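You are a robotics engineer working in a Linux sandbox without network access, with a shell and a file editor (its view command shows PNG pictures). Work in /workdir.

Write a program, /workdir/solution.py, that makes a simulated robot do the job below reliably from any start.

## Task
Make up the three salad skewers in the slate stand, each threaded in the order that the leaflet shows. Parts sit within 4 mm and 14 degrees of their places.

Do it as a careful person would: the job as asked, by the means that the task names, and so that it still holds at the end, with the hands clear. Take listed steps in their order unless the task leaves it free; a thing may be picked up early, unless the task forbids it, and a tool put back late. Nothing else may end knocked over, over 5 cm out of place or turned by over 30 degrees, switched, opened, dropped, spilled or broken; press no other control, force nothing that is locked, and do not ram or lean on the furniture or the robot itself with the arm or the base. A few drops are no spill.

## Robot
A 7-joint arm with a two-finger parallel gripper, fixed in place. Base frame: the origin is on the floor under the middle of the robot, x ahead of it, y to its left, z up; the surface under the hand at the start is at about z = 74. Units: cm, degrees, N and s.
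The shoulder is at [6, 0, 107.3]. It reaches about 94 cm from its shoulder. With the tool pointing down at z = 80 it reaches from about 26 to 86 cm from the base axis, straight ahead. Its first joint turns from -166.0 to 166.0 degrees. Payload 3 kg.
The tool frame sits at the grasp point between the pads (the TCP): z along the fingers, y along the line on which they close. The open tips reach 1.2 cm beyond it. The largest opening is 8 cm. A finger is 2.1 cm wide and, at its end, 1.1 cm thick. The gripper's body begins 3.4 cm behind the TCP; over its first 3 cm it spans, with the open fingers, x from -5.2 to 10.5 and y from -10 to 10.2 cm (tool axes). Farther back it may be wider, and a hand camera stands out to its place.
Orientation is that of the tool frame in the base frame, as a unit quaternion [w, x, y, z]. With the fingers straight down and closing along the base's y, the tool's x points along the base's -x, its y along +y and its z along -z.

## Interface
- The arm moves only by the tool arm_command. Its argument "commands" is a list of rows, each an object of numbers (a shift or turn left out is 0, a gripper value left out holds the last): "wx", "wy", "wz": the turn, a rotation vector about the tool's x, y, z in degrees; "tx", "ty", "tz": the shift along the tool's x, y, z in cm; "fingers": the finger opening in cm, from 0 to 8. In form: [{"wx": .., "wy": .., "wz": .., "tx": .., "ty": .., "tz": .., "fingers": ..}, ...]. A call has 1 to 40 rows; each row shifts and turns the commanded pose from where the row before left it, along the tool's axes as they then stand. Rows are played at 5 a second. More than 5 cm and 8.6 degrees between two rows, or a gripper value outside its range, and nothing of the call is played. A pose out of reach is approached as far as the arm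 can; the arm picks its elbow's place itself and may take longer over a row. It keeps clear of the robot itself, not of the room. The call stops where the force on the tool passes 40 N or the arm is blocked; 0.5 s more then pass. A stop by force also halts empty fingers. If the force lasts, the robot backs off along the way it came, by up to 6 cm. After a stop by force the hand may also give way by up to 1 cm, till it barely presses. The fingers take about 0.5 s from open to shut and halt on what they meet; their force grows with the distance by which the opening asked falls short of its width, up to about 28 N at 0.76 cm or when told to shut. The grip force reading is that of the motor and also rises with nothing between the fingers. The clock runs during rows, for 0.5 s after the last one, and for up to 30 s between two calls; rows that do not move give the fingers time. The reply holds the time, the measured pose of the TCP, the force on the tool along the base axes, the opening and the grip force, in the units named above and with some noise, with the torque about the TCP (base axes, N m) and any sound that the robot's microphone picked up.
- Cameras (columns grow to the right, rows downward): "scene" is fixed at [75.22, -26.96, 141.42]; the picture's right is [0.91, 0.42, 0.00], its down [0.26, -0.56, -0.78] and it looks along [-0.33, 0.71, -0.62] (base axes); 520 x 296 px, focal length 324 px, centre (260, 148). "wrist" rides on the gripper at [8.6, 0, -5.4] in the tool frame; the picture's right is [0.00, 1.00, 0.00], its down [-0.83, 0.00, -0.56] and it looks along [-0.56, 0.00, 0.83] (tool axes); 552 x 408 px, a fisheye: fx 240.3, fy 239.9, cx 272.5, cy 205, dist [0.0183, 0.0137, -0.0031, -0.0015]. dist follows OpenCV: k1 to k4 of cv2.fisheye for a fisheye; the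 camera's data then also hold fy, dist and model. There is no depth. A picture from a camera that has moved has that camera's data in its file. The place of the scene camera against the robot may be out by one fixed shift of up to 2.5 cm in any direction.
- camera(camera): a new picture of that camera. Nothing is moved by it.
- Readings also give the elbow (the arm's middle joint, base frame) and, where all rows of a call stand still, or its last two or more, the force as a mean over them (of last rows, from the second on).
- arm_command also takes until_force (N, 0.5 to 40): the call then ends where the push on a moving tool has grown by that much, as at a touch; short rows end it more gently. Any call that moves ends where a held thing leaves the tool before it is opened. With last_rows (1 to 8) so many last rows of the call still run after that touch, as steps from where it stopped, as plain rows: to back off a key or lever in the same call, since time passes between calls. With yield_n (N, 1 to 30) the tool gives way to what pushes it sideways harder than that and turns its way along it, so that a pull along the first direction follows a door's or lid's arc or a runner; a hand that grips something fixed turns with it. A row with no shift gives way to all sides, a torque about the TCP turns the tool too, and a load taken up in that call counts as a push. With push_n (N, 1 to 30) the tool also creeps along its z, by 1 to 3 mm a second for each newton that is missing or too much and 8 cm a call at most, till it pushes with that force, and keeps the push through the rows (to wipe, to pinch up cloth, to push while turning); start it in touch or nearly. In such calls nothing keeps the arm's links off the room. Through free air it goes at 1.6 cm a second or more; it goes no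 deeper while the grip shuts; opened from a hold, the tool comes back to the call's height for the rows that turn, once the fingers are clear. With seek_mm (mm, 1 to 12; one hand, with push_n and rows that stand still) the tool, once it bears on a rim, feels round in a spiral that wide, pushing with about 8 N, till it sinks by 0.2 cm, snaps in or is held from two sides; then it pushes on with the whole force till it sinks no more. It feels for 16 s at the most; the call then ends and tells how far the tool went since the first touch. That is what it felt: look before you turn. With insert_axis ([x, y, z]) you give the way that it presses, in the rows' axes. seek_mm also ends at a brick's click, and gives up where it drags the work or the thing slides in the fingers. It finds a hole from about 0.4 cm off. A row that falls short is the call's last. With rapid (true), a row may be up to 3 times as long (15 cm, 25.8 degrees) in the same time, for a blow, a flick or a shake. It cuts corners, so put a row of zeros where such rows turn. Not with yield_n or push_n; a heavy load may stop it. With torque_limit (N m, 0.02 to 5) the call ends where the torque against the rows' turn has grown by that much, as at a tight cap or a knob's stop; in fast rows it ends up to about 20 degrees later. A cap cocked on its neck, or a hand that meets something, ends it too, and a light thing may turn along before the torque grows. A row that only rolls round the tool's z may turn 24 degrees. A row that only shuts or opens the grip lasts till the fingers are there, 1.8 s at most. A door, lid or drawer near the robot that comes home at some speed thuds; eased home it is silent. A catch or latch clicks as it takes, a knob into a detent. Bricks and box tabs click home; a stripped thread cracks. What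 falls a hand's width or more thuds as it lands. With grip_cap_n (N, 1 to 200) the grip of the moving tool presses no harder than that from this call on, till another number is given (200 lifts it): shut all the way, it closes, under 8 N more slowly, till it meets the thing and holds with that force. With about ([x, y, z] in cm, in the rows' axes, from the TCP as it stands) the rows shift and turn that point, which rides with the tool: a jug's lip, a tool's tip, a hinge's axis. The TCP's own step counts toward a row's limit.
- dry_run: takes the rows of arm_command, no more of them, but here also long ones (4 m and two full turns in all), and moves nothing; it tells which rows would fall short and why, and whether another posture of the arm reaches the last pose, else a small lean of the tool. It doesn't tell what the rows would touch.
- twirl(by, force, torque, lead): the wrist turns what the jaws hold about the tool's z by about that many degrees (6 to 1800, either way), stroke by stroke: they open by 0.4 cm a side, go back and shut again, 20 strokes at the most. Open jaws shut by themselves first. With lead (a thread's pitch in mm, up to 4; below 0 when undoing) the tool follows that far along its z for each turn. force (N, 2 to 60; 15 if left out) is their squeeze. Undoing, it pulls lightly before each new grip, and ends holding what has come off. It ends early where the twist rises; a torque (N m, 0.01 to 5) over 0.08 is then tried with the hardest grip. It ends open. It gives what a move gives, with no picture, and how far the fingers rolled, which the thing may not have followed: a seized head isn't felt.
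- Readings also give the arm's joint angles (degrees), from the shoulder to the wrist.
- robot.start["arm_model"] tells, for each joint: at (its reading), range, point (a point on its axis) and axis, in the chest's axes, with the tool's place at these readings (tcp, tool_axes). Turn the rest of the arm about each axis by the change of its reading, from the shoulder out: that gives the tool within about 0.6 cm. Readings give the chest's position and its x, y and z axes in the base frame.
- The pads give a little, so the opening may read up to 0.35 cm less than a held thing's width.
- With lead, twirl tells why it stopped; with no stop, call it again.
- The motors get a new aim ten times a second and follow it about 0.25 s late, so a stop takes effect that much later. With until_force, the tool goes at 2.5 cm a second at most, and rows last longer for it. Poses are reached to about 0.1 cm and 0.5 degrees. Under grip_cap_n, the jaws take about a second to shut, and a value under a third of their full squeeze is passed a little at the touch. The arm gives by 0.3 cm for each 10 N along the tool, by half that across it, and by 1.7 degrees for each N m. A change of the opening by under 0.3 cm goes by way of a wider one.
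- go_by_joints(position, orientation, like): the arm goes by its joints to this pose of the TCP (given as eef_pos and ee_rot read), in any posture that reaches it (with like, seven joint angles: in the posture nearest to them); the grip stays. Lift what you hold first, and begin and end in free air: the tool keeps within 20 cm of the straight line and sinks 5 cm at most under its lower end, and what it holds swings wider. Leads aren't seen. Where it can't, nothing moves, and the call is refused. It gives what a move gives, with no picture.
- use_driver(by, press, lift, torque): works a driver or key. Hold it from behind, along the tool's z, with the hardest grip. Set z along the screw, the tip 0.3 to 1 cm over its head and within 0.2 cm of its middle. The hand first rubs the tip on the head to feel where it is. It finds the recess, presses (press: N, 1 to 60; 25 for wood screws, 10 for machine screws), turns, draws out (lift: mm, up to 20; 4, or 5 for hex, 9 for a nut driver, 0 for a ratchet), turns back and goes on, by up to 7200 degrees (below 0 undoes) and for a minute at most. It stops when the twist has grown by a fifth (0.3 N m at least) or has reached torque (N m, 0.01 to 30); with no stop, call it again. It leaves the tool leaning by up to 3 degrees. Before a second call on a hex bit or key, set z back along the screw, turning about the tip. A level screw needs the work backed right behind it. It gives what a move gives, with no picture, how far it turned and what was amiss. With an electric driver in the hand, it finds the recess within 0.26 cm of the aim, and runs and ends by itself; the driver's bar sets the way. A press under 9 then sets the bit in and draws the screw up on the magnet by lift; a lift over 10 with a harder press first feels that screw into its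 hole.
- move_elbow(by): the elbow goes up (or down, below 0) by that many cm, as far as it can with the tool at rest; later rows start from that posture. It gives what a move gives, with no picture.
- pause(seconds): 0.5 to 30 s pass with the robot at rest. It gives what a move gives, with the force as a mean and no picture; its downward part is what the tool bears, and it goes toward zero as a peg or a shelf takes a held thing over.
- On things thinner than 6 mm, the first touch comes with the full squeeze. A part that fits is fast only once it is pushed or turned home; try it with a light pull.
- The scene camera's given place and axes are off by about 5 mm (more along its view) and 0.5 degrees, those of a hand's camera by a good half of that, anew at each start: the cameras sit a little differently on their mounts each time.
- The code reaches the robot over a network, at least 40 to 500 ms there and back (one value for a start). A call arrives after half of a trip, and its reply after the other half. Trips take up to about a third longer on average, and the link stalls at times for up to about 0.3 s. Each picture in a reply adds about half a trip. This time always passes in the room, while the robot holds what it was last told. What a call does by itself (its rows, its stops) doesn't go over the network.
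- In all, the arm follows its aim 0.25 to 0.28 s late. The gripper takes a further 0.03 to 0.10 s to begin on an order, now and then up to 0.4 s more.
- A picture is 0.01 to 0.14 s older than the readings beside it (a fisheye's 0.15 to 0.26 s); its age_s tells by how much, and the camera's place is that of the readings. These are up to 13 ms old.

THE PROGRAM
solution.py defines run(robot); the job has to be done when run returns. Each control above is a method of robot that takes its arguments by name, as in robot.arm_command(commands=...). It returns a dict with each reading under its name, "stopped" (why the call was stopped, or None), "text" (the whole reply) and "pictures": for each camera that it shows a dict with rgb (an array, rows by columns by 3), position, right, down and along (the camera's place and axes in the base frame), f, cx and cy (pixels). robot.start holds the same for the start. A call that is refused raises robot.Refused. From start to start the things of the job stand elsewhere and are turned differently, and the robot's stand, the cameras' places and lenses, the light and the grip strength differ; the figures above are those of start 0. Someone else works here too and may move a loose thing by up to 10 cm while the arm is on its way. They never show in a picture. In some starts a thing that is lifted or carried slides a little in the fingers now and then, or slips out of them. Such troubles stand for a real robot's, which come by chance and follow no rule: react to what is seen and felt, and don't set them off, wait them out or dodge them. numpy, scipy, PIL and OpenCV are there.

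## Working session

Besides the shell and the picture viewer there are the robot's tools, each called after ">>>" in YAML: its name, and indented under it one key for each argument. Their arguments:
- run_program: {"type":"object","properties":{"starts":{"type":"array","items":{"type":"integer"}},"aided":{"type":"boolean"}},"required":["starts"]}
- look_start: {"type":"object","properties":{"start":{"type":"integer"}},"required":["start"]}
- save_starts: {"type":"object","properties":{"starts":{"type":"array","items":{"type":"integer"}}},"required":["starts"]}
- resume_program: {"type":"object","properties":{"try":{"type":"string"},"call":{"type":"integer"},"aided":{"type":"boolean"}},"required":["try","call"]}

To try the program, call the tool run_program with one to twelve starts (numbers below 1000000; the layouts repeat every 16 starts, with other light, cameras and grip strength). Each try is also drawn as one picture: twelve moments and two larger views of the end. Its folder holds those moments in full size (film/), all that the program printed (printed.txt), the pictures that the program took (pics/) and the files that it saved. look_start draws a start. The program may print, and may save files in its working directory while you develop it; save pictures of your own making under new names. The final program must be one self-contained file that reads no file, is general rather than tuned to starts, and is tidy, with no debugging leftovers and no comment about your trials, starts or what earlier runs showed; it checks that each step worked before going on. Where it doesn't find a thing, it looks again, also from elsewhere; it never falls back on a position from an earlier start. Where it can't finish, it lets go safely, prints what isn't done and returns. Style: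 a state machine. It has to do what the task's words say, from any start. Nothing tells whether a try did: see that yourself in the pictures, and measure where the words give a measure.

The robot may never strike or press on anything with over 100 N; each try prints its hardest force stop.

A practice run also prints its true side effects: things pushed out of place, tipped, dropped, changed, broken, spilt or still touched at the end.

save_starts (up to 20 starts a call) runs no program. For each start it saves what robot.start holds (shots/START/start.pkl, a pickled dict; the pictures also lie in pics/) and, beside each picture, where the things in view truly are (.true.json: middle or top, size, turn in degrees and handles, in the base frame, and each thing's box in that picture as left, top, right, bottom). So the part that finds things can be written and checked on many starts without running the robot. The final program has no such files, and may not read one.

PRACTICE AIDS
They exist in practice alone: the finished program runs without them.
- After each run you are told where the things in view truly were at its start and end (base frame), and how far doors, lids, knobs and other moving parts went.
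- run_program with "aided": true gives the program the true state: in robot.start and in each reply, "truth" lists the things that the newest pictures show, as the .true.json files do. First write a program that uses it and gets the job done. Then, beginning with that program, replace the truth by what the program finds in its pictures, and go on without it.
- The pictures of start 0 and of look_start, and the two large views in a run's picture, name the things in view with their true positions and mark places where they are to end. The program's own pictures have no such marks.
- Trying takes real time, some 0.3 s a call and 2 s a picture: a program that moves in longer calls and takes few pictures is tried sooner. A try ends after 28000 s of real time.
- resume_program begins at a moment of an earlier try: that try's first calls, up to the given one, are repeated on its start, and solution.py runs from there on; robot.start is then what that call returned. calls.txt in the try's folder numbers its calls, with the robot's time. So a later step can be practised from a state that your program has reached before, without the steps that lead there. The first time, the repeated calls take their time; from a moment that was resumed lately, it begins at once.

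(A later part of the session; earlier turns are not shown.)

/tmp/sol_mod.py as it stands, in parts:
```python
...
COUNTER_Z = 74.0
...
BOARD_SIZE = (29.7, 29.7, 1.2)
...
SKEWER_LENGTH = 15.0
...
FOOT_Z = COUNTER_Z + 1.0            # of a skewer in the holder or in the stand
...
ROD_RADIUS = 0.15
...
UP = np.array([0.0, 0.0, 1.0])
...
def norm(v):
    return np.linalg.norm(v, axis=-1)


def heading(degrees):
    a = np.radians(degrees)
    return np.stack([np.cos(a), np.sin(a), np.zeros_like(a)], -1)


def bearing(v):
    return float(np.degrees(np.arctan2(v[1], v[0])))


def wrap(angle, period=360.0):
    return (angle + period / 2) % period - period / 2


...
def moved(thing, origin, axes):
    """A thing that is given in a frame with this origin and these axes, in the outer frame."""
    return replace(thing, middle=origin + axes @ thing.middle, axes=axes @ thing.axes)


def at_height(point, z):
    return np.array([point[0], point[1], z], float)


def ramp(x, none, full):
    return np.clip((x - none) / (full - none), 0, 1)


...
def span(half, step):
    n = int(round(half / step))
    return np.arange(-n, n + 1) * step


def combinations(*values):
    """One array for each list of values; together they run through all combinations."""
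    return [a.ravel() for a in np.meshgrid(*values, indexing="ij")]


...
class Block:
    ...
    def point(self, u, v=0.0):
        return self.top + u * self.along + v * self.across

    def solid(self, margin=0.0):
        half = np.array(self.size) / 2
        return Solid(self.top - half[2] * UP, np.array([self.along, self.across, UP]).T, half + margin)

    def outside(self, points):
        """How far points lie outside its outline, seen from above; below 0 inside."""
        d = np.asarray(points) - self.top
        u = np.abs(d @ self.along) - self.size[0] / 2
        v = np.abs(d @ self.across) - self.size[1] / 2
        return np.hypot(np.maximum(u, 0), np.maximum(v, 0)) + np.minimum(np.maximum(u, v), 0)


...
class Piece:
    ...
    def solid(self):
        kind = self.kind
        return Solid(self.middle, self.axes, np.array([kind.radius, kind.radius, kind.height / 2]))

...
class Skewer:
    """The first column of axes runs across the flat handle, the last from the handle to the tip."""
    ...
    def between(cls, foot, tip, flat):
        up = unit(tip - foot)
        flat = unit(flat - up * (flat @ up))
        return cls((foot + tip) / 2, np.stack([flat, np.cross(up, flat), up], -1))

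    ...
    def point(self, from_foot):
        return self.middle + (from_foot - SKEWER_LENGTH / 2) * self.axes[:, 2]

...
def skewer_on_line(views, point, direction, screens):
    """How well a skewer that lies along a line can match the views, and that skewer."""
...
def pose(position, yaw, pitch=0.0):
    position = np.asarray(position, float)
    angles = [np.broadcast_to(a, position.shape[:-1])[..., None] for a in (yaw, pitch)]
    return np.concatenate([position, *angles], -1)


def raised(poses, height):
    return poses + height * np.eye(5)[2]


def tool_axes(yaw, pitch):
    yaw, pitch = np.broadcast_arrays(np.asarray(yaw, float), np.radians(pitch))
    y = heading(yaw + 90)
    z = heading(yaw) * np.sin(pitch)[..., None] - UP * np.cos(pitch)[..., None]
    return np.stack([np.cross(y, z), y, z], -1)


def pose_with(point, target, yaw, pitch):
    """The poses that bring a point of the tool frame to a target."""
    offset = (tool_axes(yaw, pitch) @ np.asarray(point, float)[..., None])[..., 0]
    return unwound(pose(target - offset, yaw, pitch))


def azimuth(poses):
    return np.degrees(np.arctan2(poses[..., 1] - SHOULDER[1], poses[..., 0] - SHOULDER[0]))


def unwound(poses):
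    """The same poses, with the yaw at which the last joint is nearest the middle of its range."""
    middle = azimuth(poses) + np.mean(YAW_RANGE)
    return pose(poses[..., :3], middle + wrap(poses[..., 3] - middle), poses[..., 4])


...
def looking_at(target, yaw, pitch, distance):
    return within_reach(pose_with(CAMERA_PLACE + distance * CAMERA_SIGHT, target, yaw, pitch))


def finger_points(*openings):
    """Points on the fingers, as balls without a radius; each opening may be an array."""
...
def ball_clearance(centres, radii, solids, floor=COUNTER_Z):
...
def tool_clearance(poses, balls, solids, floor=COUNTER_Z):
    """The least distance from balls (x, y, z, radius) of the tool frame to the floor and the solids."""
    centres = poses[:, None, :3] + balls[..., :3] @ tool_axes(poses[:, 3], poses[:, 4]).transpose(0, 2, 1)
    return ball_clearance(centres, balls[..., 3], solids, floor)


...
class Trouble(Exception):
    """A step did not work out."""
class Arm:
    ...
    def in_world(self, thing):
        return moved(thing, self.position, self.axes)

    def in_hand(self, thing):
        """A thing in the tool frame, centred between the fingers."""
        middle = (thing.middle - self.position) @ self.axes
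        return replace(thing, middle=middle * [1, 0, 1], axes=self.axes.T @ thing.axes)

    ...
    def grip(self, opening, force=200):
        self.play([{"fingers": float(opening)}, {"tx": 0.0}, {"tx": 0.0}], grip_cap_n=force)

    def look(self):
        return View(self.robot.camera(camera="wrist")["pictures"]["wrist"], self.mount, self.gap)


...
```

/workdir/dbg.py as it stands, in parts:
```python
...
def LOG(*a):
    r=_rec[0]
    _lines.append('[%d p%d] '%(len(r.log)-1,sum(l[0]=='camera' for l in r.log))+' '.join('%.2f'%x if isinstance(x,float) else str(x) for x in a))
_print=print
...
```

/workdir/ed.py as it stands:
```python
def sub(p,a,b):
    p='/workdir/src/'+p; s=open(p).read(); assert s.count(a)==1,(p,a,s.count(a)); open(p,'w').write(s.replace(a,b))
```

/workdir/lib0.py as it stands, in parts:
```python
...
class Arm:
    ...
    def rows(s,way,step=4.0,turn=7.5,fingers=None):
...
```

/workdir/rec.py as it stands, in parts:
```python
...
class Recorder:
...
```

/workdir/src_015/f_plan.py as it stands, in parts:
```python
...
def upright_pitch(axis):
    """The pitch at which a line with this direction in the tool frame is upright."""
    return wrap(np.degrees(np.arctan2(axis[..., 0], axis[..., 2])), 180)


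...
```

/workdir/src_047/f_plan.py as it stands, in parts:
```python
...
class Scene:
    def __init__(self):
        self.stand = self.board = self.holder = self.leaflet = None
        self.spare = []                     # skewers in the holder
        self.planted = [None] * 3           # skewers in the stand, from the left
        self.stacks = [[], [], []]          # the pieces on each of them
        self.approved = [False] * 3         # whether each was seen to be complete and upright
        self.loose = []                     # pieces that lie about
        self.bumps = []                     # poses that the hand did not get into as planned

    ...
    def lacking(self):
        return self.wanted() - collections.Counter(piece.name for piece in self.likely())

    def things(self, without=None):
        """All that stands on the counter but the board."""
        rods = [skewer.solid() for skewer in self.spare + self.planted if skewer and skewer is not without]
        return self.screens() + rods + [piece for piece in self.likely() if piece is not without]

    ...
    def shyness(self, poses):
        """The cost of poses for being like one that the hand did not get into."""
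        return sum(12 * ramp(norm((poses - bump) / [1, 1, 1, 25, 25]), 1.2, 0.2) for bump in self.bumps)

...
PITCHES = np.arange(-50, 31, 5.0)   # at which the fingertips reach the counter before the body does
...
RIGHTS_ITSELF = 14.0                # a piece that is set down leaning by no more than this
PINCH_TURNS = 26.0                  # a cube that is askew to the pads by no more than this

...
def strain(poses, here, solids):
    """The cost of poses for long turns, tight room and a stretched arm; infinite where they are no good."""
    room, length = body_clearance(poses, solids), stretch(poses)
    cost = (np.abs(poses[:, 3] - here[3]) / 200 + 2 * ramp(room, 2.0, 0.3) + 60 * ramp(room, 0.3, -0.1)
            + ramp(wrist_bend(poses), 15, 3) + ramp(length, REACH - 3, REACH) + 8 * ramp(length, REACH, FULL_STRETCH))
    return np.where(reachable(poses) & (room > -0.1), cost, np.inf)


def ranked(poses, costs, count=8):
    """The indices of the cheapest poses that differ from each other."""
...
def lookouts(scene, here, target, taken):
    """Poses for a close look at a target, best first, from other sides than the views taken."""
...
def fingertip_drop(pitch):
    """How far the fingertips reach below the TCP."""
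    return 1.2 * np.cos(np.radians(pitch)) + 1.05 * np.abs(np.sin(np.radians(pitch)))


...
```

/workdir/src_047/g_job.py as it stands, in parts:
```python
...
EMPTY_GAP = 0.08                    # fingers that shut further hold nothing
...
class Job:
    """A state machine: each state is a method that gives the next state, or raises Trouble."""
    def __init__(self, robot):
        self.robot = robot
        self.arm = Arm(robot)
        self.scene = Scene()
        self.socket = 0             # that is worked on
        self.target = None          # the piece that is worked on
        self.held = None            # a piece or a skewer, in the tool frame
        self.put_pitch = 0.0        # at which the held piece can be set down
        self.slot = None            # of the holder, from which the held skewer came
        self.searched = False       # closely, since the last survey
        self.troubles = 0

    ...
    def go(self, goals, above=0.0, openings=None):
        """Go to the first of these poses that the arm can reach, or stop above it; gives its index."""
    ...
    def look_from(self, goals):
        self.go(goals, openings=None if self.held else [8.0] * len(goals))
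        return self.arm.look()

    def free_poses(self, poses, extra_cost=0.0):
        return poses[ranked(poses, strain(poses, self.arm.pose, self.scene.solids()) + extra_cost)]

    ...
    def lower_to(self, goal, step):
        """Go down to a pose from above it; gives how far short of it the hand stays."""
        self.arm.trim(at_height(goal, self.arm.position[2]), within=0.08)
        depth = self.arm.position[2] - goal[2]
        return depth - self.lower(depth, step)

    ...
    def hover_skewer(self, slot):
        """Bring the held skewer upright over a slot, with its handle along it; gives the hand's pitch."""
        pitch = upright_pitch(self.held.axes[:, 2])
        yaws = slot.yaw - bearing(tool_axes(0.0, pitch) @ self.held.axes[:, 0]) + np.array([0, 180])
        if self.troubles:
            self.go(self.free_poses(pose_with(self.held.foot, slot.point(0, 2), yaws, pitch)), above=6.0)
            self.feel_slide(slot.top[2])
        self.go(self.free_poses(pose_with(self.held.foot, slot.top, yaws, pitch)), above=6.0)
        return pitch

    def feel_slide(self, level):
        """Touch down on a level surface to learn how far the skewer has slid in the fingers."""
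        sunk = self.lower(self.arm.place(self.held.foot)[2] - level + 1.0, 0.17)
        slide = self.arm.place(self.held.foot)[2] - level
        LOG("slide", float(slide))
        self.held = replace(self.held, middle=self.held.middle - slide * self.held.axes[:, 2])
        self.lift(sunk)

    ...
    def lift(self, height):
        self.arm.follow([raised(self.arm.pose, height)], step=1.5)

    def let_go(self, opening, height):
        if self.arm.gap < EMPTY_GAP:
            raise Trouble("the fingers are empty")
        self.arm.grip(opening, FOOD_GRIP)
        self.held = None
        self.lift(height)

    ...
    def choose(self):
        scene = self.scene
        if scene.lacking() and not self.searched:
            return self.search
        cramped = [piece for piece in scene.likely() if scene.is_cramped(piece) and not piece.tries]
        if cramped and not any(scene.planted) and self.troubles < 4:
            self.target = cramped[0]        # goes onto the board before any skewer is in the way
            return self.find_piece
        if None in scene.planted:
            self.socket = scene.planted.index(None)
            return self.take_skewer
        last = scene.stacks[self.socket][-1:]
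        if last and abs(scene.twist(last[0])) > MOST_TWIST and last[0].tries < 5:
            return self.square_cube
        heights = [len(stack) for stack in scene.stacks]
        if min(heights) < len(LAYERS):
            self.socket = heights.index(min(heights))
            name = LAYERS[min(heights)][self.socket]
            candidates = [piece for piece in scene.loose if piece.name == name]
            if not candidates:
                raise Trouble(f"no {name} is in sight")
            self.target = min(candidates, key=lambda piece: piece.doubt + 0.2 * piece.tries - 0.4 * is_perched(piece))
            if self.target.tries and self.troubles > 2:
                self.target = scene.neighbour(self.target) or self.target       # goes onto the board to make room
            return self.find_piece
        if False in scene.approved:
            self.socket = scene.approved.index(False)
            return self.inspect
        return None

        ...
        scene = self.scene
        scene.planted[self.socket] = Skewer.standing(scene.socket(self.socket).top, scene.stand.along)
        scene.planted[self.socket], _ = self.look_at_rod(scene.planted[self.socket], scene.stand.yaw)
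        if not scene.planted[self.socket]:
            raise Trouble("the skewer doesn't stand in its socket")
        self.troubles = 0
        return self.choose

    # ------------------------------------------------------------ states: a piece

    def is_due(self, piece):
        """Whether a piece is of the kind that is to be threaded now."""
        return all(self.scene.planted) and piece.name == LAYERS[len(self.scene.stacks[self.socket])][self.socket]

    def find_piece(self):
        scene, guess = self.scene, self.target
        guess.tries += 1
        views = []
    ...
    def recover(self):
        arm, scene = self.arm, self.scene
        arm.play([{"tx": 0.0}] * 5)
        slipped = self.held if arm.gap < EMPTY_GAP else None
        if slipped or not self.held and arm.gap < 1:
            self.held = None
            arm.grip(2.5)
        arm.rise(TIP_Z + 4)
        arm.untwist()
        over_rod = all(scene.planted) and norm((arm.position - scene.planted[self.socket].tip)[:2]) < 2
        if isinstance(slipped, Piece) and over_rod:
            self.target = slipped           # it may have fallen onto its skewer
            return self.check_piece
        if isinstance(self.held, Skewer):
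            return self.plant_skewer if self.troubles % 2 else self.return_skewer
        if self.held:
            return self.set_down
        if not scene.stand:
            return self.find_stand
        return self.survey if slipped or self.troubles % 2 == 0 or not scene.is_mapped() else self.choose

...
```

```bash
cd /workdir && cat >> src/f_plan.py <<'EOF'


def upright_poses(held, target, yaw):
    """The two poses that stand a held skewer upright on a target, with its handle along a direction."""
    pitch = upright_pitch(held.axes[:, 2])
    yaws = yaw - bearing(tool_axes(0.0, pitch) @ held.axes[:, 0]) + np.array([0, 180])
    return pose_with(held.foot, target, yaws, pitch)


def standing_strain(scene, here, held, slot):
    """The cost of sticking a held skewer into a slot; infinite if the hand can't."""
    poses = upright_poses(held, at_height(slot.top, FOOT_Z), slot.yaw)
    if held.axes[2, 2] > 0 or abs(poses[0, 4]) > STEEPEST:
        return np.inf
    solids = scene.solids(without=scene.fallen)
    return np.maximum(strain(poses, here, solids), strain(raised(poses, 8), here, solids)).min() + abs(poses[0, 4]) / 15


def skewer_grasps(scene, here, skewer, slot):
    """Poses, best first, that pinch a lying skewer: to stick it into a slot, or only to lay it on the board."""
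    yaw, pitch, length, bite = combinations(bearing(skewer.axes[:, 2]) + np.array([0, 180]), PITCHES,
                                            np.arange(5.5, 13, 1.0), (1.2, 0.6, 0.15))
    poses = unwound(pose(skewer.point(length[:, None]) + (fingertip_drop(pitch) - bite)[:, None] * UP, yaw, pitch))
    solids, fingers = scene.solids(without=skewer), finger_points(0.3, ROD_OPENING)
    aside = tool_clearance(poses, fingers, scene.things(without=skewer), floor=0.0)
    cost = strain(poses, here, solids) + scene.shyness(poses) + 5 * ramp(aside, 1.0, 0.1) + 3 * (1.2 - bite)
    cost[(aside < 0.1 * (bite > 0.2) - 0.03) | (tool_clearance(poses, fingers, solids) < -0.03)] = np.inf
    for i in np.flatnonzero(np.isfinite(cost)):
        axes = tool_axes(yaw[i], pitch[i])
        held = moved(skewer, -poses[i, :3] @ axes, axes.T)
        direct = standing_strain(scene, poses[i], held, slot) + abs(length[i] - 11.5) / 2 + CORNER * (bite[i] < 0.2)
        cost[i] += min(direct, 30 + abs(pitch[i]) / 5 + abs(length[i] - 8.5) / 2)
    return poses[ranked(poses, cost)]


def laying_poses(scene, here, held):
    """Poses, best first, that lay a held skewer on the board with its tip well out over an edge."""
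    pitch = wrap(upright_pitch(held.axes[:, 2]) + 90, 180)
    level = moved(held, np.zeros(3), tool_axes(0.0, pitch))
    edge, shift, slant = combinations(scene.board.yaw + np.arange(0, 360, 90), span(12, 2.0), span(45, 15.0))
    rims = scene.board.top + BOARD_SIZE[0] / 2 * heading(edge) + shift[:, None] * heading(edge + 90) + ROD_RADIUS * UP
    out = heading(edge + slant)
    poses = pose_with(held.point(ON_BOARD), rims, edge + slant - bearing(level.axes[:, 2]), pitch)
    line = rims[:, None] + (np.arange(SKEWER_LENGTH + 1) - ON_BOARD)[:, None] * out[:, None]
    things = scene.things()
    room = np.minimum(ball_clearance(line, 0.6, things, floor=0.0), tool_clearance(poses, finger_points(3.0), things, floor=0.0))
    regrasps = unwound(pose(rims + 2.5 * out + 0.4 * UP, edge + slant, -45))
    cost = (strain(poses, here, scene.solids()) + strain(regrasps, here, scene.solids()) + 4 * ramp(room, 2.5, 0.5)
            + np.abs(slant) / 30 + scene.shyness(poses))
    cost[(room < 0.5) | (scene.board.outside(line[:, 0]) > -1)] = np.inf
    return poses[ranked(poses, cost)]
EOF
python3 - <<'EOF'
from ed import sub
sub('f_plan.py','''PINCH_TURNS = 26.0 ''','''STEEPEST = 62.0                     # pitch of the hand at which it sticks a skewer into the holder
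ROD_OPENING = 1.8
ON_BOARD = 9.0                      # of the length of a skewer that is laid over the board's edge
CORNER = 0.0
PINCH_TURNS = 26.0 ''')
sub('f_plan.py','''        self.stacks = [[], [], []]  ''','''        self.fallen = None                  # a skewer that is in neither
        self.stacks = [[], [], []]  ''')
sub('f_plan.py','''        rods = [skewer.solid() for skewer in self.spare + self.planted if skewer and skewer is not without]
''','''        rods = [skewer.solid() for skewer in self.spare + self.planted + [self.fallen] if skewer and skewer is not without]
''')
sub('g_job.py','''        pitch = upright_pitch(self.held.axes[:, 2])
        yaws = slot.yaw - bearing(tool_axes(0.0, pitch) @ self.held.axes[:, 0]) + np.array([0, 180])
        if self.troubles:
            self.go(self.free_poses(pose_with(self.held.foot, slot.point(0, 2), yaws, pitch)), above=6.0)
            self.feel_slide(slot.top[2])
        self.go(self.free_poses(pose_with(self.held.foot, slot.top, yaws, pitch)), above=6.0)
        return pitch
''','''        if self.troubles:
            self.go(self.free_poses(upright_poses(self.held, slot.point(0, 2), slot.yaw)), above=6.0)
            self.feel_slide(slot.top[2])
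        self.go(self.free_poses(upright_poses(self.held, slot.top, slot.yaw)), above=6.0)
        return upright_pitch(self.held.axes[:, 2])
''')
sub('g_job.py','''        self.searched = False       # closely''','''        self.lost = None            # where a skewer left the fingers, till it is found
        self.searched = False       # closely''')
sub('g_job.py','''        scene = self.scene
        if scene.lacking() and not self.searched:
''','''        scene = self.scene
        if self.lost is not None:
            return self.find_skewer
        if scene.lacking() and not self.searched:
''')
sub('g_job.py','''        if isinstance(self.held, Skewer):
            return''','''        if isinstance(slipped, Skewer):
            self.lost = drop
            return self.find_skewer
        if isinstance(self.held, Skewer):
            return''')
sub('g_job.py','''        slipped = self.held if arm.gap < EMPTY_GAP else None
''','''        slipped, drop = self.held if arm.gap < EMPTY_GAP else None, arm.position
''')
sub('g_job.py','''    # ------------------------------------------------------------ states: a piece
''','''    # ------------------------------------------------------------ states: a skewer that has fallen

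    def find_skewer(self):
        scene, place = self.scene, at_height(self.lost, COUNTER_Z)
        views = [self.look_from([looking_at(place, yaw + 5 * self.troubles, -10, 31)])
                 for yaw in azimuth(place) + np.arange(-80, 170, 60)]
        LOG("ring", place)
        scene.fallen = self.truth_skewer()
        close = []
        for _ in range(3):
            close.append(self.look_from(lookouts(scene, self.arm.pose, scene.fallen.point(6.0), close)))
        LOG("near", scene.fallen.middle, scene.fallen.axes[:, 2])
        return self.pick_up_skewer

    def pick_up_skewer(self):
        arm, scene, skewer = self.arm, self.scene, self.scene.fallen
        poses = skewer_grasps(scene, arm.pose, skewer, self.slot)
        goal = poses[self.go(poses, above=3.0, openings=[ROD_OPENING] * len(poses))]
        short = self.lower_to(raised(goal, -0.3), 0.2)
        LOG("pick", goal, float(short), float((goal[:3] - skewer.foot) @ skewer.axes[:, 2]))
        if short > 0.7:
            scene.bumps.append(goal)
            raise Trouble("the fingers met something beside the skewer")
        held = arm.in_hand(skewer)
        arm.grip(0.0)
        LOG("gap", arm.gap)
        if not EMPTY_GAP < arm.gap < 0.6:
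            scene.bumps.append(goal)
            raise Trouble("the fingers missed the skewer")
        self.held, self.lost, scene.fallen = held, None, None
        self.lift(3.0)
        LOG("lifted", arm.gap, arm.look() and "")
        return self.return_skewer if standing_strain(scene, arm.pose, held, self.slot) < 25 else self.lay_skewer

    def lay_skewer(self):
        arm, scene = self.arm, self.scene
        poses = laying_poses(scene, arm.pose, self.held)
        goal = poses[self.go(poses, above=3.0)]
        short = self.lower_to(raised(goal, -0.3), 0.2)
        LOG("lay", goal, float(short))
        if short > 1.0:
            scene.bumps.append(goal)
            raise Trouble("the board isn't clear there")
        self.lost = arm.in_world(self.held).middle
        self.let_go(2.5, 4.0)
        return self.find_skewer

    # ------------------------------------------------------------ states: a piece
''')
EOF
cat > inject4.py <<'EOF'

# development only: drops the first skewer somewhere on its way to the stand; the same place for the same start
_plain=Recorder.__getattr__; _done=[]; WHICH=[0]
def _injecting(s,name):
    call=_plain(s,name)
    if name!='arm_command': return call
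    def wrapped(**k):
        job=_rec[1]; rows=k['commands']
        rng=np.random.default_rng(int(np.asarray(s.start['pictures']['scene']['rgb'],float).sum())%100003)
        if not _done and isinstance(job.held,Skewer) and job.socket==rng.choice(WHICH) and list(k)==['commands'] and len(rows)>4 and job.arm.place(job.held.foot)[2]>79:
            j=int(rng.integers(1,max(2,int(len(rows)*SHARE)-1))); rows=[dict(r) for r in rows[:j+2]]; rows[j]['fingers']=1.2
            call(commands=rows+[{'tx':0.}]*3); rep=dict(call(commands=[{'fingers':0.}]+[{'tx':0.}]*5))
            LOG('INJECT',job.socket,np.array(rep['eef_pos'])); rep['stopped']='injected slip'; _done.append(len(s.log)); return rep
        return call(**k)
    return wrapped
Recorder.__getattr__=_injecting
SHARE=0.7
_choose=Job.choose
def choose(self):
    if _done and self.lost is None and any(l[0]=='camera' for l in _rec[0].log[_done[0]:]) and STOP(self): return None
    return _choose(self)
Job.choose=choose
Job.finish=lambda self:None
STOP=lambda job:True
EOF
cat > inject4a.py <<'EOF'

def truth_skewer(self):
    sc=self.scene; known=[k for k in sc.spare+sc.planted if k]
    T=[t for t in _rec[0].truth if t['name']=='steel skewer' and all(norm(np.array(t['centre'])-k.middle)>1.5 for k in known)]
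    if not T: raise SystemError('no truth')
    t=T[0]; _print({k:v for k,v in t.items() if k not in('box','name','size')}); c=np.array(t['centre'])
    if t['tilt']<40: raise SystemError('upright')
    views=[self.arm.look()]
    for _ in range(2): views.append(self.look_from(lookouts(sc,self.arm.pose,c,views[1:])))
    ph,tl=np.radians(t['tilt']),t['tilt']
    best=max((skewer_on_line(views,c,heading(y)*np.sin(ph)+UP*np.cos(ph),[sc.stand.solid(-.1),sc.holder.solid(-.1)]) for y in ([t['yaw']+90,t['yaw']-90] if abs(tl-90)<1 and t['foot_top_z'][1]-t['foot_top_z'][0]<.45 else np.arange(0,360,2.))),key=lambda r:r[0])
    s=best[1]; LOG('truthfit',float(best[0]),s.middle-c,s.axes[:,2],s.axes[:,0])
    if t['foot_top_z'][1]-t['foot_top_z'][0]<.45: c[2]=t['foot_top_z'][0]+.15; s=Skewer.between(s.foot,s.tip,np.cross(UP,s.axes[:,2]))
    return replace(s,middle=c)
Job.truth_skewer=truth_skewer
_stick=Job.stick_in
def stick_in(self,slot,pitch):
    if _done: LOG('hover',float(pitch),self.arm.joints,self.arm.in_world(self.held).middle,self.arm.look() and [(t['centre'],t['yaw'],t['tilt']) for t in _rec[0].truth if t['name']=='steel skewer' and t['centre'][2]>84],float(slot.yaw))
    _stick(self,slot,pitch)
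    if _done: self.arm.look(); LOG('stuck'); raise SystemError('done')
Job.stick_in=stick_in
EOF
sh mk.sh dbg.py inject4.py inject4a.py && python3 -c "import solution"
```

```text
(no output)
```

>>> run_program:
  starts: [576,579,583,585,577,578,581,586]
  aided: true

```text
start 576: the program ran to its end; ended at 219 s after 155 calls; force stops 0; side effects: none; picture: runs/049_start576/film.png
truly, at the start (base frame, cm): steel skewer middle [12.4, 61.1, 82.5], turned 69.0 degrees; steel skewer middle [14.0, 65.3, 82.5], turned 69.0 degrees; steel skewer middle [15.6, 69.5, 82.5], turned 69.0 degrees; cucumber chunk middle [55.6, 50.1, 75.9], turned -80.0 degrees; cheese cube middle [79.0, 36.8, 75.0], turned 164.0 degrees; cherry tomato middle [54.7, 39.3, 76.3], turned -171.0 degrees; carrot chunk middle [50.8, 14.7, 74.6], turned -68.0 degrees; black olive middle [49.4, 41.1, 76.2], turned -125.0 degrees; carrot chunk middle [63.3, 12.8, 74.6], turned -3.0 degrees; cherry tomato middle [45.6, 34.4, 76.3], turned -79.0 degrees; cucumber chunk middle [72.0, 48.1, 74.7], turned 110.0 degrees; black olive middle [42.9, 24.3, 75.0], turned 156.0 degrees; cheese cube middle [41.9, 54.2, 75.0], turned 12.0 degrees; cheese cube middle [55.9, 18.4, 76.2], turned -35.0 degrees; black olive middle [55.9, 27.8, 76.2], turned 175.0 degrees; carrot chunk middle [39.3, 28.4, 75.2], turned -42.0 degrees
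truly, at the end (base frame, cm): steel skewer middle [12.8, 61.0, 82.5], turned 69.0 degrees; steel skewer middle [14.0, 65.3, 82.5], turned 69.0 degrees; steel skewer middle [15.6, 69.5, 82.5], turned 69.0 degrees; cucumber chunk middle [55.6, 50.1, 75.9], turned -80.0 degrees; cheese cube middle [79.0, 36.8, 75.0], turned 164.0 degrees; cherry tomato middle [54.7, 39.3, 76.3], turned -171.0 degrees; carrot chunk middle [50.8, 14.7, 74.6], turned -68.0 degrees; black olive middle [49.4, 41.1, 76.2], turned -125.0 degrees; carrot chunk middle [63.3, 12.8, 74.6], turned -3.0 degrees; cherry tomato middle [45.6, 34.4, 76.3], turned -79.0 degrees; cucumber chunk middle [72.0, 48.1, 74.7], turned 110.0 degrees; black olive middle [42.9, 24.3, 75.0], turned 156.0 degrees; cheese cube middle [63.6, 31.1, 76.2], turned 15.0 degrees; cheese cube middle [55.9, 18.4, 76.2], turned -35.0 degrees; black olive middle [55.9, 27.8, 76.2], turned 175.0 degrees; carrot chunk middle [39.3, 28.4, 75.2], turned -42.0 degrees
[94] plant_skewer: a move was stopped: injected slip 1
{'centre': [28.6, 62.3, 77.5], 'yaw': 110.0, 'tilt': 90, 'foot_top_z': [77.4, 77.7]}
Traceback (most recent call last):
  File "solution.py", line 2149, in run
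    try: job.run()
         ~~~~~~~^^
  File "solution.py", line 1591, in run
    state = state()
  File "solution.py", line 1854, in return_skewer
    self.stick_in(self.slot, self.hover_skewer(self.slot))
    ~~~~~~~~~~~~~^^^^^^^^^^^^^^^^^^^^^^^^^^^^^^^^^^^^^^^^^
  File "solution.py", line 2203, in stick_in
    if _done: self.arm.look(); LOG('stuck'); raise SystemError('done')
                                             ^^^^^^^^^^^^^^^^^^^^^^^^^
SystemError: done

start 579: the program ran to its end; ended at 274 s after 189 calls; force stops 0; side effects: none; picture: runs/049_start579/film.png
truly, at the start (base frame, cm): steel skewer middle [4.9, 76.8, 82.5], turned 42.0 degrees; steel skewer middle [8.3, 79.8, 82.5], turned 42.0 degrees; steel skewer middle [11.6, 82.8, 82.5], turned 42.0 degrees; cucumber chunk middle [65.1, 33.0, 75.9], turned 44.0 degrees; cheese cube middle [55.7, 48.9, 76.2], turned 134.0 degrees; cherry tomato middle [21.3, 53.0, 75.1], turned -166.0 degrees; carrot chunk middle [66.1, 62.5, 74.6], turned 115.0 degrees; black olive middle [41.4, 24.3, 75.0], turned 68.0 degrees; carrot chunk middle [53.4, 37.0, 75.8], turned 56.0 degrees; cherry tomato middle [40.7, 48.2, 76.3], turned -61.0 degrees; cucumber chunk middle [35.7, 42.8, 75.9], turned -146.0 degrees; black olive middle [37.1, 29.8, 75.0], turned -109.0 degrees; cheese cube middle [69.9, 34.3, 75.0], turned 98.0 degrees; cheese cube middle [49.2, 48.1, 76.2], turned -93.0 degrees; black olive middle [45.3, 32.2, 76.2], turned -177.0 degrees; carrot chunk middle [24.9, 46.4, 74.6], turned 104.0 degrees
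truly, at the end (base frame, cm): steel skewer middle [4.6, 77.0, 82.5], turned -137.0 degrees; steel skewer middle [8.3, 79.8, 82.5], turned 42.0 degrees; steel skewer middle [11.7, 82.8, 82.5], turned 42.0 degrees; cucumber chunk middle [65.1, 33.0, 75.9], turned 44.0 degrees; cheese cube middle [55.7, 48.9, 76.2], turned 134.0 degrees; cherry tomato middle [44.1, 40.1, 76.3], turned -165.0 degrees; carrot chunk middle [66.1, 62.5, 74.6], turned 115.0 degrees; black olive middle [41.4, 24.3, 75.0], turned 68.0 degrees; carrot chunk middle [53.4, 37.0, 75.8], turned 56.0 degrees; cherry tomato middle [40.7, 48.2, 76.3], turned -61.0 degrees; cucumber chunk middle [35.7, 42.8, 75.9], turned -146.0 degrees; black olive middle [37.1, 29.8, 75.0], turned -109.0 degrees; cheese cube middle [69.9, 34.3, 75.0], turned 98.0 degrees; cheese cube middle [49.2, 48.1, 76.2], turned -93.0 degrees; black olive middle [45.3, 32.2, 76.2], turned -177.0 degrees; carrot chunk middle [24.9, 46.4, 74.6], turned 104.0 degrees
[84] plant_skewer: a move was stopped: injected slip 1
{'centre': [18.3, 72.6, 74.1], 'yaw': 95.0, 'tilt': 90, 'foot_top_z': [74.0, 74.3]}
{'centre': [52.1, 22.2, 75.3], 'yaw': 45.0, 'tilt': 90, 'foot_top_z': [75.2, 75.5]}
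Traceback (most recent call last):
  File "solution.py", line 2149, in run
    try: job.run()
         ~~~~~~~^^
  File "solution.py", line 1591, in run
    state = state()
  File "solution.py", line 1854, in return_skewer
    self.stick_in(self.slot, self.hover_skewer(self.slot))
    ~~~~~~~~~~~~~^^^^^^^^^^^^^^^^^^^^^^^^^^^^^^^^^^^^^^^^^
  File "solution.py", line 2203, in stick_in
    if _done: self.arm.look(); LOG('stuck'); raise SystemError('done')
                                             ^^^^^^^^^^^^^^^^^^^^^^^^^
SystemError: done

start 583: the program ran to its end; ended at 757 s after 395 calls; force stops 0; side effects: none; picture: runs/049_start583/film.png
truly, at the start (base frame, cm): steel skewer middle [44.9, 59.2, 82.5], turned 16.0 degrees; steel skewer middle [49.2, 60.5, 82.5], turned 16.0 degrees; steel skewer middle [53.5, 61.7, 82.5], turned 16.0 degrees; cucumber chunk middle [61.7, 8.9, 75.9], turned 167.0 degrees; cheese cube middle [54.8, 32.3, 75.0], turned 61.0 degrees; cherry tomato middle [34.8, 26.7, 75.1], turned -65.0 degrees; carrot chunk middle [43.2, -17.2, 75.8], turned 130.0 degrees; black olive middle [57.8, -11.4, 76.2], turned 32.0 degrees; carrot chunk middle [36.2, -16.5, 75.8], turned 51.0 degrees; cherry tomato middle [38.8, -6.9, 76.3], turned 18.0 degrees; cucumber chunk middle [67.2, -12.8, 74.7], turned 78.0 degrees; black olive middle [46.1, -10.9, 76.2], turned -100.0 degrees; cheese cube middle [34.2, 22.1, 75.0], turned -164.0 degrees; cheese cube middle [50.0, -7.1, 76.2], turned 115.0 degrees; black olive middle [53.5, -14.2, 76.2], turned -73.0 degrees; carrot chunk middle [57.9, 16.6, 74.6], turned -113.0 degrees
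truly, at the end (base frame, cm): steel skewer middle [45.3, 54.5, 76.8], turned -158.0 degrees; steel skewer middle [49.2, 60.6, 82.5], turned 15.0 degrees; steel skewer middle [53.5, 61.7, 82.5], turned 15.0 degrees; cherry tomato middle [34.8, 26.7, 75.1], turned -65.0 degrees; carrot chunk middle [43.2, -17.2, 75.8], turned 130.0 degrees; carrot chunk middle [36.2, -16.5, 75.8], turned 51.0 degrees; cherry tomato middle [38.8, -6.9, 76.3], turned 18.0 degrees; black olive middle [46.1, -10.9, 76.2], turned -100.0 degrees; cheese cube middle [34.2, 22.1, 75.0], turned -164.0 degrees; cherry tomato middle [31.4, -5.6, 75.1], turned 102.0 degrees; white skewer holder middle [49.2, 60.6, 75.7], turned 15.0 degrees; slate stand middle [45.0, 35.0, 75.7], turned -90.0 degrees; press spring middle [59.5, 83.0, 75.6], turned -90.0 degrees; vegetable terrine middle [39.5, 89.0, 76.5], turned -90.0 degrees; skewer leaflet middle [78.4, 45.6, 87.3], turned -108.0 degrees; red press plate middle [51.0, 89.0, 75.8], turned -90.0 degrees
[65] plant_skewer: a move was stopped: injected slip 1
{'centre': [52.2, 48.0, 74.1], 'yaw': 60.0, 'tilt': 90, 'foot_top_z': [74.0, 74.3]}
[258] return_skewer: the handle doesn't find its slot 2
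Traceback (most recent call last):
  File "solution.py", line 2149, in run
    try: job.run()
         ~~~~~~~^^
  File "solution.py", line 1591, in run
    state = state()
  File "solution.py", line 1854, in return_skewer
    self.stick_in(self.slot, self.hover_skewer(self.slot))
    ~~~~~~~~~~~~~^^^^^^^^^^^^^^^^^^^^^^^^^^^^^^^^^^^^^^^^^
  File "solution.py", line 2203, in stick_in
    if _done: self.arm.look(); LOG('stuck'); raise SystemError('done')
                                             ^^^^^^^^^^^^^^^^^^^^^^^^^
SystemError: done

start 585: the program ran to its end; ended at 740 s after 593 calls; force stops 0; side effects: none; picture: runs/049_start585/film.png
truly, at the start (base frame, cm): steel skewer middle [20.1, 72.0, 82.5], turned 40.0 degrees; steel skewer middle [23.5, 74.9, 82.5], turned 40.0 degrees; steel skewer middle [26.9, 77.8, 82.5], turned 40.0 degrees; cucumber chunk middle [51.0, 20.2, 75.9], turned 33.0 degrees; cheese cube middle [45.2, 50.8, 75.0], turned -145.0 degrees; cherry tomato middle [42.3, 60.1, 75.1], turned -59.0 degrees; carrot chunk middle [63.4, 27.9, 75.8], turned 105.0 degrees; black olive middle [54.9, 15.8, 76.2], turned 127.0 degrees; carrot chunk middle [69.8, 51.0, 74.6], turned 118.0 degrees; cherry tomato middle [57.8, 32.2, 76.3], turned 54.0 degrees; cucumber chunk middle [61.2, 17.7, 75.9], turned 87.0 degrees; black olive middle [54.9, 48.9, 76.2], turned 6.0 degrees; cheese cube middle [44.8, 22.3, 75.0], turned -112.0 degrees; cheese cube middle [80.7, 30.2, 75.0], turned 112.0 degrees; black olive middle [60.7, 46.0, 76.2], turned 171.0 degrees; carrot chunk middle [30.4, 42.1, 74.6], turned -9.0 degrees
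truly, at the end (base frame, cm): steel skewer middle [28.8, 65.6, 74.1], turned -133.0 degrees; steel skewer middle [23.5, 74.9, 82.5], turned 40.0 degrees; steel skewer middle [26.9, 77.8, 82.5], turned 40.0 degrees; cucumber chunk middle [51.0, 20.2, 75.9], turned 32.0 degrees; cheese cube middle [53.1, 27.6, 76.2], turned -150.0 degrees; cherry tomato middle [42.3, 60.1, 75.1], turned -59.0 degrees; black olive middle [54.9, 15.8, 76.2], turned 127.0 degrees; cucumber chunk middle [61.2, 17.7, 75.9], turned 87.0 degrees; cheese cube middle [44.8, 22.3, 75.0], turned -112.0 degrees; carrot chunk middle [49.7, 34.5, 75.8], turned -10.0 degrees; white skewer holder middle [23.5, 74.9, 75.7], turned 40.0 degrees; slate stand middle [31.8, 53.0, 75.7], turned -45.0 degrees; skewer leaflet middle [57.7, 78.4, 87.3], turned -39.0 degrees; press spring middle [8.1, 97.2, 75.6], turned -45.0 degrees; white garnish board middle [58.3, 32.9, 74.6], turned -45.0 degrees; red press plate middle [-2.1, 95.5, 75.8], turned -45.0 degrees
[109] plant_skewer: a move was stopped: injected slip 1
{'centre': [28.8, 65.6, 74.1], 'yaw': -133.0, 'tilt': 90, 'foot_top_z': [74.0, 74.3]}
[144] pick_up_skewer: no free way for the arm 2
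{'centre': [28.8, 65.6, 74.1], 'yaw': -133.0, 'tilt': 90, 'foot_top_z': [74.0, 74.3]}
{'centre': [28.8, 65.6, 74.1], 'yaw': -133.0, 'tilt': 90, 'foot_top_z': [74.0, 74.3]}
{'centre': [28.8, 65.6, 74.1], 'yaw': -133.0, 'tilt': 90, 'foot_top_z': [74.0, 74.3]}
{'centre': [28.8, 65.6, 74.1], 'yaw': -133.0, 'tilt': 90, 'foot_top_z': [74.0, 74.3]}
{'centre': [28.8, 65.6, 74.1], 'yaw': -133.0, 'tilt': 90, 'foot_top_z': [74.0, 74.3]}
{'centre': [28.8, 65.6, 74.1], 'yaw': -133.0, 'tilt': 90, 'foot_top_z': [74.0, 74.3]}
{'centre': [28.8, 65.6, 74.1], 'yaw': -133.0, 'tilt': 90, 'foot_top_z': [74.0, 74.3]}
{'centre': [28.8, 65.6, 74.1], 'yaw': -133.0, 'tilt': 90, 'foot_top_z': [74.0, 74.3]}
{'centre': [28.8, 65.6, 74.1], 'yaw': -133.0, 'tilt': 90, 'foot_top_z': [74.0, 74.3]}

start 577: the program ran to its end; ended at 285 s after 185 calls; force stops 0; side effects: skewer is still touched; picture: runs/049_start577/film.png
truly, at the start (base frame, cm): steel skewer middle [1.0, 75.4, 82.5], turned 64.0 degrees; steel skewer middle [2.9, 79.5, 82.5], turned 64.0 degrees; steel skewer middle [4.9, 83.5, 82.5], turned 64.0 degrees; cucumber chunk middle [33.2, 63.7, 74.7], turned 146.0 degrees; cheese cube middle [28.7, 38.7, 75.0], turned 171.0 degrees; cherry tomato middle [50.3, 40.0, 76.3], turned 110.0 degrees; carrot chunk middle [33.5, 75.4, 74.6], turned -33.0 degrees; black olive middle [41.1, 27.6, 75.0], turned -70.0 degrees; carrot chunk middle [43.5, 40.9, 75.8], turned 8.0 degrees; cherry tomato middle [40.0, 56.3, 76.3], turned -42.0 degrees; cucumber chunk middle [35.6, 42.0, 75.9], turned 125.0 degrees; black olive middle [61.1, 38.6, 76.2], turned 155.0 degrees; cheese cube middle [64.0, 51.3, 75.0], turned 92.0 degrees; cheese cube middle [57.5, 48.7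, 76.2], turned -29.0 degrees; carrot chunk middle [61.9, 46.7, 75.8], turned 177.0 degrees; cucumber chunk middle [55.4, 31.2, 75.9], turned 101.0 degrees
truly, at the end (base frame, cm): steel skewer middle [49.0, 25.8, 93.8], turned 45.0 degrees; cucumber chunk middle [46.0, 48.7, 75.9], turned 151.0 degrees; cheese cube middle [28.7, 38.7, 75.0], turned 171.0 degrees; cherry tomato middle [50.3, 40.0, 76.3], turned 110.0 degrees; carrot chunk middle [33.5, 75.4, 74.6], turned -33.0 degrees; black olive middle [41.1, 27.6, 75.0], turned -70.0 degrees; carrot chunk middle [43.5, 40.9, 75.8], turned 8.0 degrees; cherry tomato middle [40.0, 56.3, 76.3], turned -42.0 degrees; cucumber chunk middle [35.6, 42.0, 75.9], turned 125.0 degrees; black olive middle [61.1, 38.6, 76.2], turned 155.0 degrees; cheese cube middle [64.0, 51.3, 75.0], turned 92.0 degrees; cheese cube middle [57.5, 48.7, 76.2], turned -29.0 degrees; black olive middle [49.0, 58.1, 76.2], turned 115.0 degrees; carrot chunk middle [61.9, 46.7, 75.8], turned 177.0 degrees; cucumber chunk middle [55.4, 31.2, 75.9], turned 101.0 degrees; cherry tomato middle [31.0, 47.0, 76.3], turned -73.0 degrees
[81] plant_skewer: a move was stopped: injected slip 1
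{'centre': [5.9, 65.7, 74.1], 'yaw': -21.0, 'tilt': 90, 'foot_top_z': [74.0, 74.3]}
{'centre': [48.9, 25.8, 75.3], 'yaw': 45.0, 'tilt': 90, 'foot_top_z': [75.2, 75.5]}
[170] return_skewer: no free way for the arm 2

start 578: the program ran to its end; ended at 191 s after 134 calls; force stops 0; side effects: skewer is still touched; picture: runs/049_start578/film.png
truly, at the start (base frame, cm): steel skewer middle [9.5, 71.8, 82.5], turned 11.0 degrees; steel skewer middle [13.9, 72.6, 82.5], turned 11.0 degrees; steel skewer middle [18.3, 73.5, 82.5], turned 11.0 degrees; cucumber chunk middle [54.9, 16.1, 75.9], turned 70.0 degrees; cheese cube middle [45.5, 53.5, 75.0], turned -128.0 degrees; cherry tomato middle [75.1, 35.8, 75.1], turned -163.0 degrees; carrot chunk middle [23.3, 67.8, 74.6], turned -1.0 degrees; black olive middle [14.7, 48.5, 75.0], turned 75.0 degrees; carrot chunk middle [50.9, 44.4, 75.8], turned -163.0 degrees; cherry tomato middle [37.3, 55.6, 75.1], turned 167.0 degrees; cucumber chunk middle [35.3, 33.2, 75.9], turned -160.0 degrees; black olive middle [60.2, 44.8, 76.2], turned -57.0 degrees; cheese cube middle [65.1, 33.1, 76.2], turned -140.0 degrees; cheese cube middle [43.2, 49.3, 75.0], turned 173.0 degrees; black olive middle [25.7, 32.5, 75.0], turned 118.0 degrees; carrot chunk middle [38.2, 23.4, 75.3], turned 126.0 degrees
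truly, at the end (base frame, cm): steel skewer middle [62.3, 25.6, 94.5], turned 30.0 degrees; steel skewer middle [13.9, 72.7, 82.5], turned 11.0 degrees; steel skewer middle [18.3, 73.6, 82.5], turned 11.0 degrees; cucumber chunk middle [54.9, 16.1, 75.9], turned 70.0 degrees; cheese cube middle [45.5, 53.5, 75.0], turned -128.0 degrees; cherry tomato middle [75.1, 35.8, 75.1], turned -163.0 degrees; carrot chunk middle [23.3, 67.8, 74.6], turned -1.0 degrees; black olive middle [14.7, 48.5, 75.0], turned 75.0 degrees; carrot chunk middle [50.9, 44.4, 75.8], turned -163.0 degrees; cherry tomato middle [37.3, 55.6, 75.1], turned 167.0 degrees; cucumber chunk middle [35.3, 33.2, 75.9], turned -160.0 degrees; black olive middle [60.2, 44.8, 76.2], turned -57.0 degrees; cheese cube middle [65.1, 33.1, 76.2], turned -140.0 degrees; cheese cube middle [43.2, 49.3, 75.0], turned 173.0 degrees; black olive middle [25.7, 32.5, 75.0], turned 118.0 degrees; carrot chunk middle [38.2, 23.4, 75.3], turned 126.0 degrees
[73] plant_skewer: a move was stopped: injected slip 1
{'centre': [12.3, 63.6, 77.5], 'yaw': 16.0, 'tilt': 90, 'foot_top_z': [77.4, 77.7]}
[121] lay_skewer: the board isn't clear there 2

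start 581: the program ran to its end; ended at 3227 s after 1886 calls; force stops 0; side effects: skewer is still touched; picture: runs/049_start581/film.png
truly, at the start (base frame, cm): steel skewer middle [1.5, 71.5, 82.5], turned 31.0 degrees; steel skewer middle [5.3, 73.8, 82.5], turned 31.0 degrees; steel skewer middle [9.2, 76.0, 82.5], turned 31.0 degrees; cucumber chunk middle [70.6, 34.5, 74.7], turned 124.0 degrees; cheese cube middle [52.2, 20.2, 76.2], turned 103.0 degrees; cherry tomato middle [68.1, 40.4, 75.1], turned -107.0 degrees; carrot chunk middle [57.3, 27.7, 75.8], turned -88.0 degrees; black olive middle [35.5, 37.9, 76.2], turned -29.0 degrees; carrot chunk middle [45.1, 30.3, 75.8], turned 141.0 degrees; cherry tomato middle [46.1, 54.9, 76.3], turned 13.0 degrees; cucumber chunk middle [64.6, 49.5, 74.7], turned 40.0 degrees; black olive middle [42.8, 16.8, 74.9], turned 132.0 degrees; cheese cube middle [39.0, 20.6, 75.0], turned 53.0 degrees; cheese cube middle [54.4, 47.3, 76.2], turned -129.0 degrees; black olive middle [34.2, 48.1, 75.0], turned 179.0 degrees; carrot chunk middle [63.1, 57.0, 74.6], turned 165.0 degrees
truly, at the end (base frame, cm): steel skewer middle [14.8, 61.9, 87.8], turned 98.0 degrees; steel skewer middle [5.3, 73.8, 82.5], turned 30.0 degrees; steel skewer middle [9.2, 76.1, 82.5], turned 30.0 degrees; cucumber chunk middle [70.6, 34.5, 74.7], turned 124.0 degrees; cheese cube middle [52.2, 20.2, 76.2], turned 103.0 degrees; cherry tomato middle [68.1, 40.4, 75.1], turned -107.0 degrees; carrot chunk middle [57.3, 27.7, 75.8], turned -88.0 degrees; black olive middle [35.5, 37.9, 76.2], turned -29.0 degrees; carrot chunk middle [45.1, 30.3, 75.8], turned 141.0 degrees; cherry tomato middle [46.1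, 54.9, 76.3], turned 13.0 degrees; cucumber chunk middle [64.6, 49.5, 74.7], turned 40.0 degrees; black olive middle [42.8, 16.8, 74.9], turned 132.0 degrees; cheese cube middle [39.0, 20.6, 75.0], turned 53.0 degrees; cheese cube middle [54.4, 47.3, 76.2], turned -129.0 degrees; black olive middle [53.0, 34.8, 76.2], turned 178.0 degrees; carrot chunk middle [63.1, 57.0, 74.6], turned 165.0 degrees
[105] plant_skewer: a move was stopped: injected slip 1
{'centre': [13.3, 67.1, 77.2], 'yaw': 81.0, 'tilt': 66, 'foot_top_z': [74.0, 80.4]}
[268] return_skewer: the handle doesn't find its slot 2

start 586: the program ran to its end; ended at 890 s after 601 calls; force stops 0; side effects: none; picture: runs/049_start586/film.png
truly, at the start (base frame, cm): steel skewer middle [12.6, 69.0, 82.5], turned 73.0 degrees; steel skewer middle [14.0, 73.3, 82.5], turned 73.0 degrees; steel skewer middle [15.3, 77.6, 82.5], turned 73.0 degrees; cucumber chunk middle [31.6, 65.4, 74.7], turned -131.0 degrees; cheese cube middle [33.9, 39.5, 75.0], turned -29.0 degrees; cherry tomato middle [44.9, 54.8, 75.1], turned 118.0 degrees; carrot chunk middle [54.9, 25.3, 75.8], turned -112.0 degrees; black olive middle [52.3, 54.2, 74.9], turned 33.0 degrees; carrot chunk middle [22.2, 51.1, 74.6], turned 101.0 degrees; cherry tomato middle [55.9, 48.9, 76.3], turned 121.0 degrees; cucumber chunk middle [36.3, 60.8, 74.7], turned 116.0 degrees; black olive middle [60.1, 19.3, 76.2], turned 37.0 degrees; cheese cube middle [71.4, 38.0, 76.2], turned 119.0 degrees; cheese cube middle [72.9, 33.6, 76.2], turned 162.0 degrees; black olive middle [50.4, 23.0, 76.2], turned -60.0 degrees; carrot chunk middle [38.0, 35.6, 75.8], turned -111.0 degrees
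truly, at the end (base frame, cm): steel skewer middle [17.2, 72.4, 77.3], turned 83.0 degrees; steel skewer middle [14.0, 73.3, 82.5], turned 73.0 degrees; steel skewer middle [15.7, 77.6, 82.5], turned 73.0 degrees; cucumber chunk middle [44.8, 38.3, 75.9], turned -130.0 degrees; cheese cube middle [33.9, 39.5, 75.0], turned -29.0 degrees; cherry tomato middle [44.9, 54.8, 75.1], turned 118.0 degrees; carrot chunk middle [54.9, 25.3, 75.8], turned -112.0 degrees; black olive middle [52.3, 54.2, 74.9], turned 33.0 degrees; carrot chunk middle [49.8, 32.8, 75.8], turned 86.0 degrees; cherry tomato middle [55.9, 48.9, 76.3], turned 121.0 degrees; cucumber chunk middle [57.2, 39.7, 75.9], turned 117.0 degrees; black olive middle [60.1, 19.3, 76.2], turned 37.0 degrees; cheese cube middle [71.4, 38.0, 76.2], turned 119.0 degrees; cheese cube middle [72.9, 33.6, 76.2], turned 162.0 degrees; black olive middle [50.4, 23.0, 76.2], turned -60.0 degrees; carrot chunk middle [38.0, 35.6, 75.8], turned -111.0 degrees
[121] plant_skewer: a move was stopped: injected slip 1
{'centre': [17.2, 72.4, 77.3], 'yaw': 83.0, 'tilt': 68, 'foot_top_z': [73.9, 80.7]}
[154] pick_up_skewer: no free way for the arm 2
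{'centre': [17.2, 72.4, 77.3], 'yaw': 83.0, 'tilt': 68, 'foot_top_z': [73.9, 80.7]}
{'centre': [17.2, 72.4, 77.3], 'yaw': 83.0, 'tilt': 68, 'foot_top_z': [73.9, 80.7]}
{'centre': [17.2, 72.4, 77.3], 'yaw': 83.0, 'tilt': 68, 'foot_top_z': [73.9, 80.7]}
{'centre': [17.2, 72.4, 77.3], 'yaw': 83.0, 'tilt': 68, 'foot_top_z': [73.9, 80.7]}
{'centre': [17.2, 72.4, 77.3], 'yaw': 83.0, 'tilt': 68, 'foot_top_z': [73.9, 80.7]}
{'centre': [17.2, 72.4, 77.3], 'yaw': 83.0, 'tilt': 68, 'foot_top_z': [73.9, 80.7]}
{'centre': [17.2, 72.4, 77.3], 'yaw': 83.0, 'tilt': 68, 'foot_top_z': [73.9, 80.7]}
{'centre': [17.2, 72.4, 77.3], 'yaw': 83.0, 'tilt': 68, 'foot_top_z': [73.9, 80.7]}
{'centre': [17.2, 72.4, 77.3], 'yaw': 83.0, 'tilt': 68, 'foot_top_z': [73.9, 80.7]}
```

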